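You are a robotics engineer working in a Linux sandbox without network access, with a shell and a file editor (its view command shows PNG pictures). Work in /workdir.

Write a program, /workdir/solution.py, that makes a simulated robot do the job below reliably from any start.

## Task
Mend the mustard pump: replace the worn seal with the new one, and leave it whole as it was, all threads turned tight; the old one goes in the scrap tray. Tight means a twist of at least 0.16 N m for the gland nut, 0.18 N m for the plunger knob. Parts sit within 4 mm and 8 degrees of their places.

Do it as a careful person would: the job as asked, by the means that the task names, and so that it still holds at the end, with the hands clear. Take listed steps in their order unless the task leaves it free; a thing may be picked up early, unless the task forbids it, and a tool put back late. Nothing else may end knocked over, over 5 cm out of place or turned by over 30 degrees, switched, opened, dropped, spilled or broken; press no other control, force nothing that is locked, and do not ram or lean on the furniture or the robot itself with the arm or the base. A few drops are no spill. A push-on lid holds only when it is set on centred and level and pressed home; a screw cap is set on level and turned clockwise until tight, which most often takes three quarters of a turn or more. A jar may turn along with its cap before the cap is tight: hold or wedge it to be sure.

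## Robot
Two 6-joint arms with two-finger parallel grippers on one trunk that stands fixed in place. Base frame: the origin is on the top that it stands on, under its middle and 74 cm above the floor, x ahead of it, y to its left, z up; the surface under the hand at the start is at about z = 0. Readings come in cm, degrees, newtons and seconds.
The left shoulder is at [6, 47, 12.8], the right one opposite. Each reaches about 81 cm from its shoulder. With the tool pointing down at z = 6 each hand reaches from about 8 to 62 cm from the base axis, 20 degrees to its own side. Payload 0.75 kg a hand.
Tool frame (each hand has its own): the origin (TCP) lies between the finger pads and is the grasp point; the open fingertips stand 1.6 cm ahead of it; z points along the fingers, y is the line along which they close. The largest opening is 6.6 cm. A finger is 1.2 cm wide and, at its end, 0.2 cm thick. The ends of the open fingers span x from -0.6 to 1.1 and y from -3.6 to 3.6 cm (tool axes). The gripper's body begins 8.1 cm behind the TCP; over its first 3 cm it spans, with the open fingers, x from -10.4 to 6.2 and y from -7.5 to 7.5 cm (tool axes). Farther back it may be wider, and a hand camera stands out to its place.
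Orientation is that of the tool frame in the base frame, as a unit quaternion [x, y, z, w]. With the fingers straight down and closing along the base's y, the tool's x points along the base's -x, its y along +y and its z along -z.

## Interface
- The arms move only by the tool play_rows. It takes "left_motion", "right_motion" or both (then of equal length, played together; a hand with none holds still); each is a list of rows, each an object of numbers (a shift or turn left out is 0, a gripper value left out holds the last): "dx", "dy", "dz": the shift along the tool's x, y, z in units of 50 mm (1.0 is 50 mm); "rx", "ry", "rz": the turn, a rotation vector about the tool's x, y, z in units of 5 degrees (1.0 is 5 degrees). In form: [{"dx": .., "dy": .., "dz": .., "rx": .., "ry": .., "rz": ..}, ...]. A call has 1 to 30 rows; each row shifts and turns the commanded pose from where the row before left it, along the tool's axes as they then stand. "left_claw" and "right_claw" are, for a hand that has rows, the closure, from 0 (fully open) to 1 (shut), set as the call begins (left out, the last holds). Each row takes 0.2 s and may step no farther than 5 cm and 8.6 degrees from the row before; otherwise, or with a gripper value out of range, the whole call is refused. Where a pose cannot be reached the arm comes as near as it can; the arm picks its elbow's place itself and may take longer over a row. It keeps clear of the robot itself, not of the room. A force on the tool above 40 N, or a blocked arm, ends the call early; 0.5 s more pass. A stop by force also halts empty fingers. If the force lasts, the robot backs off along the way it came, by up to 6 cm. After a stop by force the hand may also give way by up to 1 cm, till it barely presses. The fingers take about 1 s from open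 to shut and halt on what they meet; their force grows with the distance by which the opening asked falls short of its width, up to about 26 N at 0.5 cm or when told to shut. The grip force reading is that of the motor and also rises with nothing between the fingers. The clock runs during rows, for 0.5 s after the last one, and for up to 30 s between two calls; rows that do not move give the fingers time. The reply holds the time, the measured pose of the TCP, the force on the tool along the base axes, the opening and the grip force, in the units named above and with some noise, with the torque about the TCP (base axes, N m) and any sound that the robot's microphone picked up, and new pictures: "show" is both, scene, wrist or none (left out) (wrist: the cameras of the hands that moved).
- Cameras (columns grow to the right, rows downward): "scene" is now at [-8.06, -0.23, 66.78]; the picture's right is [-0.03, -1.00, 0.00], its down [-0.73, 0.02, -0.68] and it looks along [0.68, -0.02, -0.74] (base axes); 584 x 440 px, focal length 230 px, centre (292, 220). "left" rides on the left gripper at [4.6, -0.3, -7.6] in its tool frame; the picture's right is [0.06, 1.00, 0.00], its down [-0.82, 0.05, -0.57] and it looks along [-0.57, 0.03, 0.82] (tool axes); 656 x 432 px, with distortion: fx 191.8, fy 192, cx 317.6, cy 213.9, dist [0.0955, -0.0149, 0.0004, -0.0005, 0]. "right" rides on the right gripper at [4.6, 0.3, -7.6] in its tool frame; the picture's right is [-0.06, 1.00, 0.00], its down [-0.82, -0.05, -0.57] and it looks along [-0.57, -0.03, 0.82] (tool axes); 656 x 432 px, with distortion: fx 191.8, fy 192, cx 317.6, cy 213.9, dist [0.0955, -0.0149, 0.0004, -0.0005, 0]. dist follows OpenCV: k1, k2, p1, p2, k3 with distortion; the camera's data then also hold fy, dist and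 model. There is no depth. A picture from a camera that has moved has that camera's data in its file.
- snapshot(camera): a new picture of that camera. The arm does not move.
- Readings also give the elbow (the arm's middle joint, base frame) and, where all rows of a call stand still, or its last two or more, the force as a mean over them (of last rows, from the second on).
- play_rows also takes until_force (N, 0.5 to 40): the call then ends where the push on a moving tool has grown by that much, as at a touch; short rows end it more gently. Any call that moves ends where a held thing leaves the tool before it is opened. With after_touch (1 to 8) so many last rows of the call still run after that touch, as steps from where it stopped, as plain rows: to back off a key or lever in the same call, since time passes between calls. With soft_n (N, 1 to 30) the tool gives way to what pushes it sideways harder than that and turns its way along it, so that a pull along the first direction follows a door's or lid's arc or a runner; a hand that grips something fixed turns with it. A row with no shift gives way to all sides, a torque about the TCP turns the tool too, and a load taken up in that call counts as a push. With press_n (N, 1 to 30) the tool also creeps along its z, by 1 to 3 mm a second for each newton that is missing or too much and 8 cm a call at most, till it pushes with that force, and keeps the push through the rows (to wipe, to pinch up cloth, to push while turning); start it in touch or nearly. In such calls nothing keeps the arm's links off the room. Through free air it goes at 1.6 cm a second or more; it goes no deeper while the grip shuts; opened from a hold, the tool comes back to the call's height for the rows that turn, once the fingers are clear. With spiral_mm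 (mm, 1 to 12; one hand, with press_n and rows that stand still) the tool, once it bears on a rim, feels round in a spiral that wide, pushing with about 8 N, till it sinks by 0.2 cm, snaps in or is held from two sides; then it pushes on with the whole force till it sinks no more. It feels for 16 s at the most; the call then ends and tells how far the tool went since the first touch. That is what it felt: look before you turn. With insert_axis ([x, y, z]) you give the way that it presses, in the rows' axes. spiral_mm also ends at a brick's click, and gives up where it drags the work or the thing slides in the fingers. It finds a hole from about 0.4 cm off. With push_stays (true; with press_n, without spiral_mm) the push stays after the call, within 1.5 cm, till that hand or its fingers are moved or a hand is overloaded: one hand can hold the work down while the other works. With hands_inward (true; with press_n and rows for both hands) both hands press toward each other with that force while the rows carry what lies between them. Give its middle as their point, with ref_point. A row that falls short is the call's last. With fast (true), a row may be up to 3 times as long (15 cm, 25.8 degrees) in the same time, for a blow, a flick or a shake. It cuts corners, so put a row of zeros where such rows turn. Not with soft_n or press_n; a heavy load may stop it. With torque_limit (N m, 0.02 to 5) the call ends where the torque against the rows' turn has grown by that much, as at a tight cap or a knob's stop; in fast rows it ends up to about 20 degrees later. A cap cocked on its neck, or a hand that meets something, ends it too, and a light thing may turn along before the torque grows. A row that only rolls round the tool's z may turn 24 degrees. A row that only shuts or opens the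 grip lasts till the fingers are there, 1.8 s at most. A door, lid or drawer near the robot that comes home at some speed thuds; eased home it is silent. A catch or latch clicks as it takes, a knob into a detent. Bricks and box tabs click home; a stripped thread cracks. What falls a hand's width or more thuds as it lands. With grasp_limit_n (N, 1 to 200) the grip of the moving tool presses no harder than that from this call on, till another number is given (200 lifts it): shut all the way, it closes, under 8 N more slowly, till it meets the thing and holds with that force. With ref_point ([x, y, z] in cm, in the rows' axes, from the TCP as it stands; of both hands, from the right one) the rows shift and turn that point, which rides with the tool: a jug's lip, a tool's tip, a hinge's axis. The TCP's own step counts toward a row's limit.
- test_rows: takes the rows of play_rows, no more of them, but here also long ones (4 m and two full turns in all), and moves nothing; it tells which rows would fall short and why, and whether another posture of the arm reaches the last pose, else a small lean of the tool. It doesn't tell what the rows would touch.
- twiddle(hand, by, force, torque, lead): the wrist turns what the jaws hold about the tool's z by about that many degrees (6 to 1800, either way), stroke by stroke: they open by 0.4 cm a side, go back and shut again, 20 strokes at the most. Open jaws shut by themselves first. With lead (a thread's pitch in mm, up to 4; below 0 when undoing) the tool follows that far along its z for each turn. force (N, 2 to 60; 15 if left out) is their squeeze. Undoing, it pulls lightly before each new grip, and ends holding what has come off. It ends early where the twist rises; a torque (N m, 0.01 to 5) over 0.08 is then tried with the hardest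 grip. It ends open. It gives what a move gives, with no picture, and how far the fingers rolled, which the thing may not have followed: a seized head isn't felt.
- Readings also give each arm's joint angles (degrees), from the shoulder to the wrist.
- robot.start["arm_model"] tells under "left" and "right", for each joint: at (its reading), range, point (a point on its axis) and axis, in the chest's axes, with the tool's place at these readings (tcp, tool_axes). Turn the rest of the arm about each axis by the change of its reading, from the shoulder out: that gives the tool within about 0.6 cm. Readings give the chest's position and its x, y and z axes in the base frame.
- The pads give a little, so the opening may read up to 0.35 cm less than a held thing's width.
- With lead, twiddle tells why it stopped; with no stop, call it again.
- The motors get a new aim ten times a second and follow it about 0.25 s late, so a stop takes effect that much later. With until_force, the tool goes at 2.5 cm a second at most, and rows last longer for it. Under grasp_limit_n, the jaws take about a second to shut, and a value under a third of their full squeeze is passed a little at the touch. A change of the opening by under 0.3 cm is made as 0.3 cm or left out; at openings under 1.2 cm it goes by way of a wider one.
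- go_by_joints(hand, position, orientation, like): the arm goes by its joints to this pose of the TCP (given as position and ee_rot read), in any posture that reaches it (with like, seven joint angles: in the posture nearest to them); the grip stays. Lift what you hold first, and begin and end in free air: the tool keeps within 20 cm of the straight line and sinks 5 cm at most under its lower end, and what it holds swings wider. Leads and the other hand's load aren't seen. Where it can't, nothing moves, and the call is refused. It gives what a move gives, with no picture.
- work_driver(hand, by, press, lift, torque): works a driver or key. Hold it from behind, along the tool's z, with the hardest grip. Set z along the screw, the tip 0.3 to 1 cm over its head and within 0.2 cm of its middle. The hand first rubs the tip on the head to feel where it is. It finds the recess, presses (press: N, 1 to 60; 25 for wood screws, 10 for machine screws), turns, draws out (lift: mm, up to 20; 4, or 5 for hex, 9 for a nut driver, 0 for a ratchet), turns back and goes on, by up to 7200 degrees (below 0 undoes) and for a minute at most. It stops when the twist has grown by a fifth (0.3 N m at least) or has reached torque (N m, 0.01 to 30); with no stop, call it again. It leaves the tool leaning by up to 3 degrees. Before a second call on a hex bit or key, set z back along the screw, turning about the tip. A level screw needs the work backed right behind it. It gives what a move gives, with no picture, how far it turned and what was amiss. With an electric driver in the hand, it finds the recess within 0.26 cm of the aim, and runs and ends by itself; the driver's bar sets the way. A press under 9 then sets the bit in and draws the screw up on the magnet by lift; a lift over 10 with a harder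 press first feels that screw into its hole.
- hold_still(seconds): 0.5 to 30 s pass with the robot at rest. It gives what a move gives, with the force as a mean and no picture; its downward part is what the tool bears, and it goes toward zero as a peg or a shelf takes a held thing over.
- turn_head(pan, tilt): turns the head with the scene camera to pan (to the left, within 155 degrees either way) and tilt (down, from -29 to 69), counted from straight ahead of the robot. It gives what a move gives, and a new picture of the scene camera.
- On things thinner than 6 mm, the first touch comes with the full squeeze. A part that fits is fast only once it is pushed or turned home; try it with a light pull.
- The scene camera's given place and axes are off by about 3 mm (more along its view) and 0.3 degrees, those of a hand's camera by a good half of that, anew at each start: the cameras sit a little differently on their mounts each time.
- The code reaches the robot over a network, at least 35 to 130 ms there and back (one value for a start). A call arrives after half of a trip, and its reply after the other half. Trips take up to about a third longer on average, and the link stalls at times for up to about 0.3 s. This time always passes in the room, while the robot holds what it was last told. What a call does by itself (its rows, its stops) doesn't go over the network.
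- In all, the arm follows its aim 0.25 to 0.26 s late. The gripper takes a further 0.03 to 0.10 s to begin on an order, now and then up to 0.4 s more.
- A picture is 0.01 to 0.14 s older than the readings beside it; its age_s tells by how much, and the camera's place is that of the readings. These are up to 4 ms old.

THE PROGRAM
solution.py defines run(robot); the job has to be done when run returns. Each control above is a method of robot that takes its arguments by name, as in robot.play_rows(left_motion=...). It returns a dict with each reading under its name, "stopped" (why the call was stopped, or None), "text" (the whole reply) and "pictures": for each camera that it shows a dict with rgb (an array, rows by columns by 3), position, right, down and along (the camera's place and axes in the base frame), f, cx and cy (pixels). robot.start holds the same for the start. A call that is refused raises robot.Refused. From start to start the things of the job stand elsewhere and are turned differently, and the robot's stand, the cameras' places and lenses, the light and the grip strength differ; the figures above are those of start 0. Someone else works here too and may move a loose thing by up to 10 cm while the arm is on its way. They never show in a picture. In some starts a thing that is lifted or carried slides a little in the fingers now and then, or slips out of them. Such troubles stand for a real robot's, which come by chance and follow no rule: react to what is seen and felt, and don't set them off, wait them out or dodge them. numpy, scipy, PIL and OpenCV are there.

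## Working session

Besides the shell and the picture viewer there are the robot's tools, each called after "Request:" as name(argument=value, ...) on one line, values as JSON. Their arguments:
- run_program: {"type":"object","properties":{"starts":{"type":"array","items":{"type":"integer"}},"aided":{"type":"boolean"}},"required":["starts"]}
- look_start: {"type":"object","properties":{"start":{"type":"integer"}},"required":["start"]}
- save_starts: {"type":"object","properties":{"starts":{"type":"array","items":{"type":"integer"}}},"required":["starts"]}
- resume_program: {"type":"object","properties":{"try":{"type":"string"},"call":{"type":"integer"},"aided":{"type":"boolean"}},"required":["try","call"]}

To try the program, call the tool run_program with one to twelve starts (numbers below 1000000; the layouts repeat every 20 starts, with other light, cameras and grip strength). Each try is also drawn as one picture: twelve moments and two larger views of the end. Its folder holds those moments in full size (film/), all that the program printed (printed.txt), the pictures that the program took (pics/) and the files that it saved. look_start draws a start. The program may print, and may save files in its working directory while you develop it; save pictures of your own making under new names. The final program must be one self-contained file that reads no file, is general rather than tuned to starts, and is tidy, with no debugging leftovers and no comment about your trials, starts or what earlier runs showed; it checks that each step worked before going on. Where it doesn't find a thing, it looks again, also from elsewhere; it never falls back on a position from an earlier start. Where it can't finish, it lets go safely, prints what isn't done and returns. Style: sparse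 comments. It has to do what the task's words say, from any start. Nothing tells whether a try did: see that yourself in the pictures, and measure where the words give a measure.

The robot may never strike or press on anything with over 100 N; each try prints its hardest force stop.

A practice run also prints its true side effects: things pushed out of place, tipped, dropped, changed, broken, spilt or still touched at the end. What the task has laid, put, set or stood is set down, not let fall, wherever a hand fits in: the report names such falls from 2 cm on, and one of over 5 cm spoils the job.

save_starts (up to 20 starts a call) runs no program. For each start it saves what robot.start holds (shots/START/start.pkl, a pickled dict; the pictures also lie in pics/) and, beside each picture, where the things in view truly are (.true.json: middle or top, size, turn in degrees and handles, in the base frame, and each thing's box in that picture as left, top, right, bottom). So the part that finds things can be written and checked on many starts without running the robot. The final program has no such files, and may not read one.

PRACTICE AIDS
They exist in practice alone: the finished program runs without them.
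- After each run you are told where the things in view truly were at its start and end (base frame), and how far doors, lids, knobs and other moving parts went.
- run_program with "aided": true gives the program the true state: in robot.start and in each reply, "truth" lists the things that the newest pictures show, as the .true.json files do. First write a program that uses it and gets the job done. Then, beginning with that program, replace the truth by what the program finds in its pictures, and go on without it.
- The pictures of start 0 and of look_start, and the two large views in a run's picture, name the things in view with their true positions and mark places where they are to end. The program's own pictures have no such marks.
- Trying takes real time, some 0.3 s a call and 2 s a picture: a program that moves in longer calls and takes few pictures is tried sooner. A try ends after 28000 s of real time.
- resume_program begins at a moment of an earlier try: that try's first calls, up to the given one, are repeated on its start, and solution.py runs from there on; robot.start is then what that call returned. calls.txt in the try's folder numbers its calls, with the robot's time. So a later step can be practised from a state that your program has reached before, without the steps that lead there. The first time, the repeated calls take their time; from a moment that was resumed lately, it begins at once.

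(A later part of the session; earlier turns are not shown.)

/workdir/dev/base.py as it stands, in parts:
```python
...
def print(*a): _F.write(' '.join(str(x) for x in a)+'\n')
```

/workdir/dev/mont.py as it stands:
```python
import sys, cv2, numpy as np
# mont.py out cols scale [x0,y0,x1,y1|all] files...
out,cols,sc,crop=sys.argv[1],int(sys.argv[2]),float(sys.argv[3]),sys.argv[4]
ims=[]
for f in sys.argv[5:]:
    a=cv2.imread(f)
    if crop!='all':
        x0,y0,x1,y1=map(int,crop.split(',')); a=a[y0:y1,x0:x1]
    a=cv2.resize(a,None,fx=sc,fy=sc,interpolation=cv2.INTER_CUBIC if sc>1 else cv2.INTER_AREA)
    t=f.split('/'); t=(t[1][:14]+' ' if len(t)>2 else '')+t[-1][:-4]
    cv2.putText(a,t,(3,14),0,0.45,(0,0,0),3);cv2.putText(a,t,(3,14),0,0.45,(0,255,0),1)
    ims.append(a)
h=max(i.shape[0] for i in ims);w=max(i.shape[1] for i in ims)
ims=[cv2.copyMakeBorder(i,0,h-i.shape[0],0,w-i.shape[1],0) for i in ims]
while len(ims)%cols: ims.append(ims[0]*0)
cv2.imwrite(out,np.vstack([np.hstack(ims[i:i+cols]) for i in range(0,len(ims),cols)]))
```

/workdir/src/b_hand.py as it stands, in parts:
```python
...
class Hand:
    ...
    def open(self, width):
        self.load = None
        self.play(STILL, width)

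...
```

```bash
cd /workdir && ls runs/023_start22 runs/023_start22/film; cat runs/023_start22/dbg.txt | cut -c1-230 | head -150
```

```text
runs/023_start22:
calls.txt
cp_0.pkl
cp_1.pkl
cp_10.pkl
cp_2.pkl
cp_3.pkl
cp_4.pkl
cp_5.pkl
cp_6.pkl
cp_7.pkl
cp_8.pkl
cp_9.pkl
dbg.txt
film
film.png
log.pkl
pics
printed.txt
solution.py

runs/023_start22/film:
00_0s.png
01_36s.png
02_60s.png
03_96s.png
04_139s.png
05_182s.png
06_259s.png
07_328s.png
08_459s.png
09_633s.png
10_707s.png
11_804s.png
> survey ()
> calibrate (right)
  cal right [ 0.22  0.06  0.21 -2.53  1.13  0.41 -0.   -0.   -0.01 -0.11 -0.01  0.01] misfit 0.038 [array([1.  , 0.75, 0.98, 1.  ]), array([1.  , 0.84, 1.  , 0.  ]), array([1.  , 1.  , 0.94, 0.79])]
> calibrate (left)
  cal left [ 0.14 -0.27  0.31  1.8   0.12  1.01 -0.02 -0.01  0.   -0.26  0.1   0.09] misfit 0.001 [array([1.  , 0.92, 0.98, 0.72]), array([0.96, 0.84, 0.97, 0.  ]), array([0., 1., 1., 1.]), array([0.  , 0.94, 1.  , 1.  ]), array([
pump [28.98  1.81  0.  ] [-1.    0.03  0.  ] seal [ 33.92 -11.92   0.5 ]
== checkpoint 0 call 20
> remove (plunger knob)
 > take_off (plunger knob)
  21 t50 open(5.53) ->  p [28.59  1.11 24.45] r 120 w 5.5 Fz 7.2 Tz -0.06
  23 t54 see_pump(view23) -> Fit([28.94  1.82  0.01] tilt [ 0.09 -0.03] lv [10.4  11.5  19.31] share [0.99 0.88 1.  ]) [lv 19.32] T[29.5, 2.0, 20.4]/0/-90.0
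  28 t60 close_on([28.98  1.81 20.32], [0. 0. 1.]) ->  [held [-0.07 -0.    0.75] [ 0. -0.]] T[29.5, 2.0, 20.4]/0/-90.0 p [29.01  1.76 21.07] r -160 w 4.0 Fz 3.0 Tz -0.02
  29 t63 stroke(-1) -> reply [held [-0.07 -0.    0.75] [ 0. -0.]] T[29.5, 2.0, 20.5]/0/-130.0 p [28.99  1.78 21.22] r 159 w 4.0 Fz 7.2 Tz -0.06
  30 t65 open(5.43) ->  p [28.95  1.81 21.23] r 159 w 5.38 Fz -7.1 Tz 0.01
  32 t69 see_pump(view32) -> Fit([28.97  1.77 -0.  ] tilt [0.01 0.03] lv [10.4  11.5  19.42] share [1.   0.86 0.77]) [lv 19.41] T[29.5, 2.0, 20.5]/0/-130.0
  37 t74 close_on([28.98  1.78 20.41], [0. 0. 1.]) ->  [held [-0.09  0.    0.64] [ 0. -0.]] T[29.5, 2.0, 20.5]/0/-130.0 p [29.06  1.73 21.05] r -160 w 4.1 Fz 8.5 Tz 0.02
  38 t78 stroke(-1) -> reply [held [-0.09  0.    0.64] [ 0. -0.]] T[29.5, 2.0, 20.6]/0/-170.0 p [29.    1.74 21.16] r 159 w 4.1 Fz -0.2 Tz -0.03
  39 t79 open(5.43) ->  p [28.98  1.78 21.17] r 159 w 5.41 Fz -6.6 Tz 0.02
  41 t83 see_pump(view41) -> Fit([28.98  1.82 -0.02] tilt [ 0.07 -0.04] lv [10.4  11.5  19.54] share [1.   0.79 0.78]) [lv 19.52] T[29.5, 2.0, 20.6]/0/-170.0
  44 t87 close_on([29.    1.81 20.52], [0. 0. 1.]) ->  [held [0.04 0.   1.11] [0. 0.]] T[29.5, 2.0, 20.6]/0/-170.0 p [28.98  1.86 21.63] r -159 w 4.03 Fz 1.2 Tz 0.03
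  45 t90 stroke(-1) -> reply [held [0.04 0.   1.11] [0. 0.]] T[29.5, 2.0, 20.7]/0/146.0 p [29.05  1.83 21.72] r 160 w 4.0 Fz -12.7 Tz -0.05
  46 t92 open(5.43) ->  p [29.    1.84 21.79] r 160 w 5.41 Fz -8.1 Tz 0.01
  48 t96 see_pump(view48) -> Fit([28.98  1.8  -0.02] tilt [0.06 0.01] lv [10.4  11.5  19.65] share [1.   0.9  0.81]) [lv 19.63] T[29.5, 2.0, 20.7]/0/146.0
  53 t101 close_on([29.    1.8  20.63], [0. 0. 1.]) ->  [held [-0.01  0.    0.67] [-0. -0.]] T[29.5, 2.0, 20.7]/0/146.0 p [29.01  1.79 21.3 ] r -160 w 4.03 Fz 5.7 Tz 0.07
  54 t104 stroke(-1) -> reply [held [-0.01  0.    0.67] [-0. -0.]] T[29.5, 2.0, 20.8]/0/106.0 p [29.01  1.79 21.42] r 159 w 4.03 Fz 3.7 Tz -0.09
  55 t106 open(5.43) ->  p [28.98  1.82 21.45] r 160 w 5.44 Fz -7.1 Tz -0.02
  57 t110 see_pump(view57) -> Fit([28.97  1.82 -0.03] tilt [ 0.05 -0.04] lv [10.4  11.5  19.76] share [1.   0.82 0.78]) [lv 19.73] T[29.5, 2.0, 20.8]/0/107.0
  60 t114 close_on([28.99  1.81 20.73], [0. 0. 1.]) ->  [held [-0.05  0.    0.85] [-0.  0.]] T[29.5, 2.0, 20.8]/0/106.0 p [29.04  1.79 21.58] r -160 w 4.1 Fz 13.2 Tz -0.03
  61 t117 stroke(-1) -> reply [held [-0.05  0.    0.85] [-0.  0.]] T[29.5, 2.0, 20.9]/0/66.0 p [29.03  1.76 21.67] r 159 w 4.1 Fz 2.6 Tz -0.06
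  62 t118 open(5.43) ->  p [29.01  1.8  21.72] r 160 w 5.41 Fz -7.9 Tz -0.01
  64 t123 see_pump(view64) -> Fit([28.97  1.78 -0.01] tilt [0.07 0.02] lv [10.4  11.5  19.87] share [1.   0.86 0.8 ]) [lv 19.86] T[29.5, 2.0, 20.9]/0/66.0
  69 t128 close_on([28.99  1.79 20.86], [0. 0. 1.]) ->  [held [0.06 0.   0.89] [-0. -0.]] T[29.5, 2.0, 20.9]/0/65.0 p [28.96  1.85 21.75] r -160 w 4.0 Fz 2.2 Tz 0.04
  70 t131 stroke(-1) -> reply [held [0.06 0.   0.89] [-0. -0.]] T[29.5, 2.0, 21.0]/0/24.0 p [29.    1.9  21.85] r 159 w 4.0 Fz 0.4 Tz -0.01
  71 t132 open(5.43) ->  p [29.05  1.93 21.94] r 160 w 5.38 Fz -5.9 Tz 0.0
  73 t136 see_pump(view73) -> Fit([28.99  1.83 -0.02] tilt [ 0.04 -0.04] lv [10.4  11.5  19.97] share [1.   0.95 0.86]) [lv 19.95] T[29.5, 2.0, 21.0]/0/24.0
  75 t139 close_on([29.01  1.82 20.95], [0. 0. 1.]) ->  [held [-0.03 -0.    0.47] [-1. -0.]] T[29.5, 2.0, 21.0]/0/24.0 p [29.03  1.79 21.42] r -160 w 4.1 Fz -1.0 Tz 0.02
  76 t142 stroke(-1) -> reply [held [-0.03 -0.    0.47] [-1. -0.]] T[29.5, 2.0, 21.1]/0/-16.0 p [29.05  1.76 21.47] r 159 w 4.06 Fz 6.8 Tz -0.02
  77 touch to [29.05  1.76 22.77] err [ 0.11 -0.07 -0.09] Fz -1.5
 78 t145 free_spot((left)) -> ([37.5 17.   0. ], [43.47 25.1  96.77 -1.81 58.03 12.56]) [held [-0.03 -0.    0.47] [-1. -0.]] T[29.5, 2.1, 23.4]/1/-16.0
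 > set_down (left, [37.5 17.   0. ], [43.47 25.1  96.77 -1.81 58.03 12.56])
  81 t155 see_load(view81) -> True [held [-0.09  0.06  0.67] [1. 3.]] T[37.7, 17.6, 5.5]/1/-143.0
  83 touch to [37.4  16.99  1.37] err [-0.02 -0.02  0.36] Fz 6.8
  84 touch to [37.38 16.98  1.73] err [-0.02  0.02  0.  ] Fz 3.3
  85 t159 open(5.63) ->  p [37.63 17.45  1.74] r 13 w 5.54 Fz 6.8 Tz 0.04
  87 t161 examine(view87) -> True [at [37.53 17.04  0.44] [0. 0. 1.]] T[38.0, 17.5, 1.1]/0/-143.0
== checkpoint 1 call 87
> remove (spring)
 > take_off (spring)
  89 t167 open(3.59) ->  p [29.13  1.74 23.72] r 0 w 3.49 Fz -1.0 Tz 0.03
  91 t168 see_pump(view91) -> Fit([28.97  1.8   0.01] tilt [0.1  0.05] lv [10.4 11.5] share [0.94 0.91]) [lv 15.30] T[29.5, 2.0, 17.3]/0/-90.0
  96 t174 close_on([28.99  1.82 17.3 ], [0. 0. 1.]) ->  [held [ 0.12 -0.    0.92] [-1.  0.]] T[29.6, 2.1, 17.4]/0/-90.0 p [29.14  1.77 18.23] r 0 w 2.11 Fz 0.5 Tz -0.01
 97 t176 free_spot((left)) -> ([16.5 14.   0. ], [ 72.4   10.11 117.79  -1.81  52.   -78.51]) [held [ 0.12 -0.    0.92] [-1.  0.]] T[29.4, 2.0, 23.1]/1/-90.0
 > set_down (left, [16.5 14.   0. ], [ 72.4   10.11 117.79  -1.81  52.   -78.51])
  99 t183 see_load(view99) -> True [held [0.51 0.05 1.25] [1. 0.]] T[16.5, 14.4, 5.7]/23/172.0
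  101 touch to [16.03 13.78  2.87] err [-0.18  0.21  0.14] Fz 10.9
  102 touch to [15.86 13.99  3.02] err [-0.1  -0.05 -0.13] Fz 7.8
  103 t188 open(3.69) ->  p [15.83 14.02  2.69] r -79 w 3.65 Fz 3.9 Tz 0.03
  105 t190 examine(view105) -> True [at [15.23 13.67  1.68] [0. 0. 1.]] T[15.8, 13.9, 2.0]/0/174.0
== checkpoint 2 call 105
> remove (gland nut)
 > take_off (gland nut)
  107 t197 open(5.71) ->  p [29.13  1.71 23.44] r -160 w 5.76 Fz 4.6 Tz 0.03
  109 t198 see_pump(view109) -> Fit([28.94  1.82  0.06] tilt [ 0.21 -0.21] lv [10.4  11.61] share [0.86 0.65]) [lv 11.67] T[29.5, 2.0, 13.4]/0/-90.0
  112 t202 close_on([28.98  1.77 13.57], [0. 0. 1.]) ->  [held [-0.05 -0.    0.78] [0. 0.]] T[29.5, 2.0, 13.4]/0/-90.0 p [29.    1.71 14.35] r -160 w 4.19 Fz -0.1 Tz -0.01
  113 t206 stroke(-1) -> reply [held [-0.05 -0.    0.78] [0. 0.]] T[29.5, 2.0, 13.6]/0/-129.0 p [28.98  1.74 14.51] r 160 w 4.19 Fz -5.3 Tz -0.03
  114 t207 open(5.61) ->  p [28.97  1.72 14.55] r 160 w 5.6 Fz -3.6 Tz 0.0
  116 t211 see_pump(view116) -> Fit([29.    1.71 -0.05] tilt [-0.07  0.09] lv [10.4  11.95] share [0.77 0.65]) [lv 11.90] T[29.5, 2.0, 13.6]/0/-129.0
  118 t213 close_on([28.98  1.73 13.8 ], [0. 0. 1.]) ->  [held [0.03 0.   0.59] [-0. -0.]] T[29.5, 2.0, 13.6]/0/-129.0 p [28.97  1.76 14.39] r -160 w 4.29 Fz 1.1 Tz 0.04
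  119 t217 stroke(-1) -> reply [held [0.03 0.   0.59] [-0. -0.]] T[29.5, 2.0, 13.8]/0/-170.0 p [28.99  1.77 14.52] r 159 w 4.29 Fz -0.4 Tz -0.04
  120 t219 open(5.61) ->  p [28.99  1.79 14.52] r 159 w 5.6 Fz -3.1 Tz 0.0
  122 t223 see_pump(view122) -> Fit([29.02  1.74 -0.05] tilt [-0.08 -0.05] lv [10.4  12.12] share [0.85 0.7 ]) [lv 12.07] T[29.5, 2.0, 13.8]/0/-170.0
  127 t228 close_on([29.    1.73 13.97], [0. 0. 1.]) ->  [held [-0.22  0.    0.53] [ 0. -0.]] T[29.5, 2.0, 13.8]/0/-170.0 p [29.19  1.6  14.49] r -160 w 4.22 Fz 1.1 Tz 0.02
  128 t232 stroke(-1) -> reply [held [-0.22  0.    0.53] [ 0. -0.]] T[29.3, 1.8, 14.0]/0/144.0 p [28.82  1.23 14.56] r 159 w 4.19 Fz -0.4 Tz -0.05
  129 t233 open(5.61) ->  p [28.81  1.25 14.57] r 159 w 5.57 Fz -2.5 Tz 0.04
  131 t238 see_pump(view131) -> Fit([28.78  1.47 -0.04] tilt [-0.05  0.03] lv [10.4  12.28] share [0.83 0.7 ]) [lv 12.24] T[29.3, 1.7, 14.0]/0/144.0
  133 t240 close_on([28.77  1.47 14.14], [0. 0. 1.]) ->  [held [0.01 0.   0.52] [-0. -0.]] T[29.3, 1.7, 14.0]/0/144.0 p [28.78  1.5  14.66] r -160 w 4.29 Fz 1.9 Tz 0.01
  134 t244 stroke(-1) -> reply [held [0.01 0.   0.52] [-0. -0.]] T[29.3, 1.7, 14.1]/0/103.0 p [28.79  1.5  14.83] r 159 w 4.29 Fz 4.0 Tz -0.04
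  135 t244 open(5.61) ->  p [28.68  1.44 14.78] r 159 w 5.57 Fz -4.1 Tz -0.03
  137 t249 see_pump(view137) -> Fit([28.81  1.42 -0.02] tilt [-0.17  0.12] lv [10.4  12.46] share [0.89 0.68]) [lv 12.44] T[29.3, 1.7, 14.1]/0/103.0
  139 t251 close_on([28.77  1.45 14.34], [0. 0. 1.]) ->  [held [0.02 0.   0.68] [-0.  0.]] T[29.3, 1.7, 14.1]/0/103.0 p [28.79  1.5  15.02] r -160 w 4.29 Fz -1.9 Tz 0.03
  140 t255 stroke(-1) -> reply [held [0.02 0.   0.68] [-0.  0.]] T[29.3, 1.7, 14.3]/0/62.0 p [28.81  1.52 15.2 ] r 159 w 4.29 Fz 0.5 Tz -0.01
  141 t256 open(5.61) ->  p [28.78  1.48 15.35] r 159 w 5.6 Fz -3.0 Tz -0.01
  143 t260 see_pump(view143) -> Fit([28.76  1.48 -0.04] tilt [ 0.14 -0.13] lv [10.4  12.68] share [0.92 0.61]) [lv 12.64] T[29.3, 1.7, 14.3]/0/62.0
  148 t265 close_on([28.8   1.44 14.54], [0. 0. 1.]) ->  [held [0.02 0.   0.52] [-0.  0.]] T[29.3, 1.7, 14.3]/0/62.0 p [28.79  1.46 15.06] r -160 w 4.19 Fz 3.3 Tz 0.05
  149 t268 stroke(-1) -> reply [held [0.02 0.   0.52] [-0.  0.]] T[29.3, 1.7, 14.5]/0/21.0 p [28.8   1.46 15.24] r 159 w 4.19 Fz 3.5 Tz -0.03
  150 t270 open(5.61) ->  p [28.81  1.43 15.23] r 160 w 5.57 Fz 2.9 Tz 0.01
  152 t274 see_pump(view152) -> Fit([28.8   1.45 -0.04] tilt [-0.12  0.08] lv [10.4  12.83] share [0.84 0.68]) [lv 12.78] T[29.3, 1.7, 14.5]/0/21.0
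  157 t279 close_on([28.77  1.47 14.68], [0. 0. 1.]) ->  [held [0.16 0.   0.38] [-1. -0.]] T[29.3, 1.7, 14.5]/0/21.0 p [28.67  1.59 15.06] r -160 w 4.29 Fz 0.9 Tz 0.02
  158 t282 stroke(-1) -> reply [held [0.16 0.   0.38] [-1. -0.]] T[29.3, 1.7, 14.6]/1/-19.0 p [28.79  1.58 15.22] r 159 w 4.29 Fz 4.2 Tz -0.02
  159 touch to [28.79  1.58 16.52] err [ 0.02  0.06 -0.29] Fz -5.7
 160 t287 free_spot((left)) -> ([46.5 15.5  0. ], [37.71 38.69 71.45 -1.81 69.76  6.8 ]) [held [0.16 0.   0.38] [-1. -0.]] T[29.3, 1.6, 23.4]/0/-19.0
 > set_down (left, [46.5 15.5  0. ], [37.71 38.69 71.45 -1.81 69.76  6.8 ])
  163 t296 see_load(view163) -> True [held [0.22 0.02 0.33] [0. 0.]] T[46.8, 16.4, 5.5]/1/-146.0
  168 touch to [46.68 15.38  1.86] err [ 0.09 -0.11  0.49] Fz 10.5
  169 touch to [46.76 15.26  2.35] err [0.02 0.1  0.05] Fz -0.2
  170 t303 open(5.81) ->  p [46.87 15.38  2.45] r 7 w 5.79 Fz -0.1 Tz 0.03
  172 t306 examine(view172) -> True [at [46.59 15.53  2.02] [0. 0. 1.]] T[47.1, 16.0, 1.9]/0/-145.0
== checkpoint 3 call 172
> remove (bush)
 > take_off (bush)
  174 t311 open(3.93) ->  p [28.74  1.51 24.09] r -0 w 4.0 Fz -9.3 Tz -0.06
  176 t313 see_pump(view176) -> Fit([28.81  1.51  0.03] tilt [-0.06  0.12] lv [10.4] share [0.79]) [lv 13.70] T[29.3, 1.8, 14.3]/0/-86.0
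  178 t316 close_on([28.8   1.53 14.3 ], [0. 0. 1.]) ->  [held [-0.02  0.    1.58] [-0. -0.]] T[29.3, 1.8, 14.4]/0/-87.0 p [28.79  1.55 15.88] r -0 w 2.43 Fz 0.3 Tz -0.02
 179 t319 free_spot((left)) -> ([28.5 17.   0. ], [ 53.01  15.37 111.63  -1.81  52.9  142.1 ]) [held [-0.02  0.    1.58] [-0. -0.]] T[29.5, 1.9, 22.3]/0/-87.0
 > set_down (left, [28.5 17.   0. ], [ 53.01  15.37 111.63  -1.81  52.9  142.1 ])
  181 t327 see_load(view181) -> True [held [-0.06  0.    1.41] [-0. -1.]] T[29.0, 17.3, 5.1]/1/66.0
  184 touch to [28.5  16.94  1.64] err [ 0.08 -0.13  0.36] Fz 9.6
  185 touch to [28.59 16.81  1.99] err [ 0.05 -0.1   0.22] Fz 0.3
  186 t332 open(4.03) ->  p [28.61 16.7   2.22] r 142 w 4.03 Fz 1.7 Tz -0.05
  188 t334 examine(view188) -> True [at [28.71 16.8   0.53] [0. 0. 1.]] T[29.2, 17.0, 0.6]/0/67.0
== checkpoint 4 call 188
> remove (worn seal)
 > take_off (worn seal)
  191 t343 see_pump(view191) -> Fit([28.77  1.47  0.04] tilt [-0.06  0.17] lv [10.4] share [0.75]) [lv 12.70] T[29.3, 1.8, 13.2]/0/-86.0
  194 t347 close_on([28.76  1.51 13.2 ], [0. 0. 1.]) ->  [held [-0.03  0.    1.49] [-0. -0.]] T[29.3, 1.7, 13.2]/0/-86.0 p [28.71  1.52 14.69] r 0 w 2.62 Fz 4.0 Tz 0.01
== checkpoint 5 call 195
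> scrap (worn seal)
 > set_down (left, [26.03 29.05  0.4 ], [ 41.77  -1.41 134.77  -1.81  46.54  40.86])
  197 t355 see_load(view197) -> True [held [-0.1   0.03  1.4 ] [-1. -0.]] T[26.2, 29.2, 5.2]/1/-23.0
  199 touch to [25.94 29.02  1.92] err [-0.14 -0.24  0.19] Fz 13.0
  200 touch to [25.79 28.78  2.11] err [-0.05 -0.15  0.02] Fz 0.4
  201 t360 open(4.23) ->  p [25.67 28.62  2.06] r 41 w 4.22 Fz 1.4 Tz 0.01
  203 t362 examine(view203) -> True [at [25.8  28.71  0.91] [0. 0. 1.]] T[26.1, 29.0, 0.9]/0/-23.0
== checkpoint 6 call 203
> install (new seal)
 > fetch (left, new seal)
  > pick (right, new seal)
   206 t373 open(4.23) ->  p [ 33.72 -11.48   5.88] r 122 w 4.19 Fz 2.6 Tz -0.01
   207 t374 examine(view207) -> True [at [ 34.05 -11.86   0.31] [0. 0. 1.]] T[34.2, -11.4, 0.5]/0/93.0
   210 t378 close_on([ 34.05 -11.86   0.31], [0. 0. 1.]) ->  [held [ 0.26 -0.    1.32] [ 0. -0.]] T[34.4, -11.4, 0.5]/0/95.0 p [ 34.34 -12.03   1.63] r 121 w 2.46 Fz 5.4 Tz 0.02
  211 t380 free_spot((left, right)) -> ([16.5 -8.5  0. ], [  74.62   18.74  106.69    2.54   53.23 -165.62]) [held [ 0.26 -0.    1.32] [ 0. -0.]] T[34.5, -11.5, 4.3]/1/95.0
  > set_down (right, [16.5 -8.5  0. ], [  74.62   18.74  106.69    2.54   53.23 -165.62])
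   214 t396 see_load(view214) -> True [held [ 0.18 -0.02  2.07] [ 1. -1.]] T[16.6, -8.4, 3.7]/1/46.0
   218 touch to [16.43 -8.67  2.2 ] err [ 0.05 -0.13  0.08] Fz 13.4
   219 touch to [16.48 -8.79  2.28] err [ 0.01  0.01 -0.05] Fz 13.0
   220 t402 open(4.23) ->  p [16.41 -8.99  1.91] r -165 w 4.26 Fz 4.0 Tz 0.05
   222 t404 examine(view222) -> True [at [16.57 -8.56  0.33] [0. 0. 1.]] T[16.7, -8.4, 0.5]/0/45.0
  > pick (left, new seal)
   227 t422 examine(view227) -> True [at [15.96 -8.65  0.66] [0. 0. 1.]] T[16.7, -8.4, 0.5]/0/45.0
   231 t427 close_on([15.96 -8.65  0.66], [0. 0. 1.]) ->  [held [0.34 0.   1.42] [-0.  0.]] T[16.6, -8.3, 0.5]/0/45.0 p [15.7  -8.87  2.08] r -52 w 2.43 Fz 0.3 Tz 0.05
 > put_on (new seal)
  235 t439 see_load(view235) -> True [held [0.29 0.02 1.45] [1. 1.]] T[28.3, 5.9, 22.8]/0/-85.0
  235 t439 see_pump(view235) -> Fit([28.81  1.56 -0.05] tilt [-0. -0.] lv [10.4] share [0.94]) [held [0.29 0.02 1.45] [1. 1.]] T[28.3, 5.9, 22.8]/0/-85.0
  241 touch to [28.78  1.85 21.77] err [-0.1  -0.09  0.19] Fz 7.7
  242 touch to [28.79  1.86 20.28] err [-0.06  0.1   0.73] Fz 5.6
  244 touch to [28.8   1.84 20.29] err [-0.02  0.03 -0.09] Fz -5.7
  245 touch to [28.79  1.84 18.8 ] err [ 0.01 -0.02  0.52] Fz 8.5
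  247 touch to [28.8   1.85 18.8 ] err [-0.05  0.02 -0.2 ] Fz -5.3
  248 touch to [28.79  1.84 17.32] err [-0.05 -0.03 -0.57] Fz 3.7
  249 touch to [28.8   1.84 15.84] err [-0.02  0.03  0.15] Fz 3.0
```

```bash
cd /workdir && python3 dev/mont.py /tmp/m.png 4 0.75 all $(for i in 20 21 22 23 24 25 26 27 28 29; do ls runs/021_start$i/pics/*scene*.png | tail -1; done) && python3 -c "
import json,glob
for f in sorted(glob.glob('shots/5/pics/*scene*.true.json')): print(json.dumps(json.load(open(f)))[:3500])"
```

```text
{"time_s": 0.0, "things": [{"name": "new seal", "centre": [20.4, -27.4, 1.3], "size": [2.7, 2.7, 1.0], "yaw": -35.0, "tilt": 0, "foot_top_z": [0.8, 1.8], "box": [410, 238, 422, 248]}, {"name": "return spring", "centre": [29.5, -8.0, 17.3], "size": [2.2, 2.1, 4.0], "yaw": -90.0, "tilt": 0, "foot_top_z": [15.3, 19.3], "box": [352, 167, 363, 176]}, {"name": "gland nut", "centre": [29.5, -8.0, 13.4], "size": [4.4, 4.4, 3.8], "yaw": -90.0, "tilt": 0, "foot_top_z": [11.5, 15.3], "box": [344, 166, 366, 189]}, {"name": "plunger knob", "centre": [29.5, -8.0, 20.4], "size": [4.2, 4.2, 2.1], "yaw": -90.0, "tilt": 0, "foot_top_z": [19.3, 21.4], "box": [352, 150, 372, 169]}, {"name": "scrap tray", "top": [26.5, 20.0, 0.4], "size": [13.6, 9.6], "yaw": -90.0}, {"name": "mustard pump", "centre": [27.3, -8.0, 10.4], "size": [12.0, 16.5, 20.8], "yaw": -90.0, "tilt": 0, "foot_top_z": [0.0, 20.8], "box": [325, 166, 376, 223]}, {"name": "leaflet", "centre": [45.0, -39.1, 13.3], "size": [42.0, 19.3, 26.5], "yaw": -88.0, "tilt": 0, "foot_top_z": [0.0, 26.5], "box": [380, 79, 584, 211]}, {"name": "peg board", "centre": [22.6, -30.3, 0.8], "size": [7.0, 7.0, 1.6], "yaw": -80.0, "tilt": 0, "foot_top_z": [0.0, 1.6], "box": [410, 226, 442, 251]}, {"name": "scrap tray", "centre": [26.5,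 20.0, 1.3], "size": [15.0, 11.0, 2.5], "yaw": -90.0, "tilt": 0, "foot_top_z": [0.0, 2.5], "box": [216, 176, 276, 218]}]}
```

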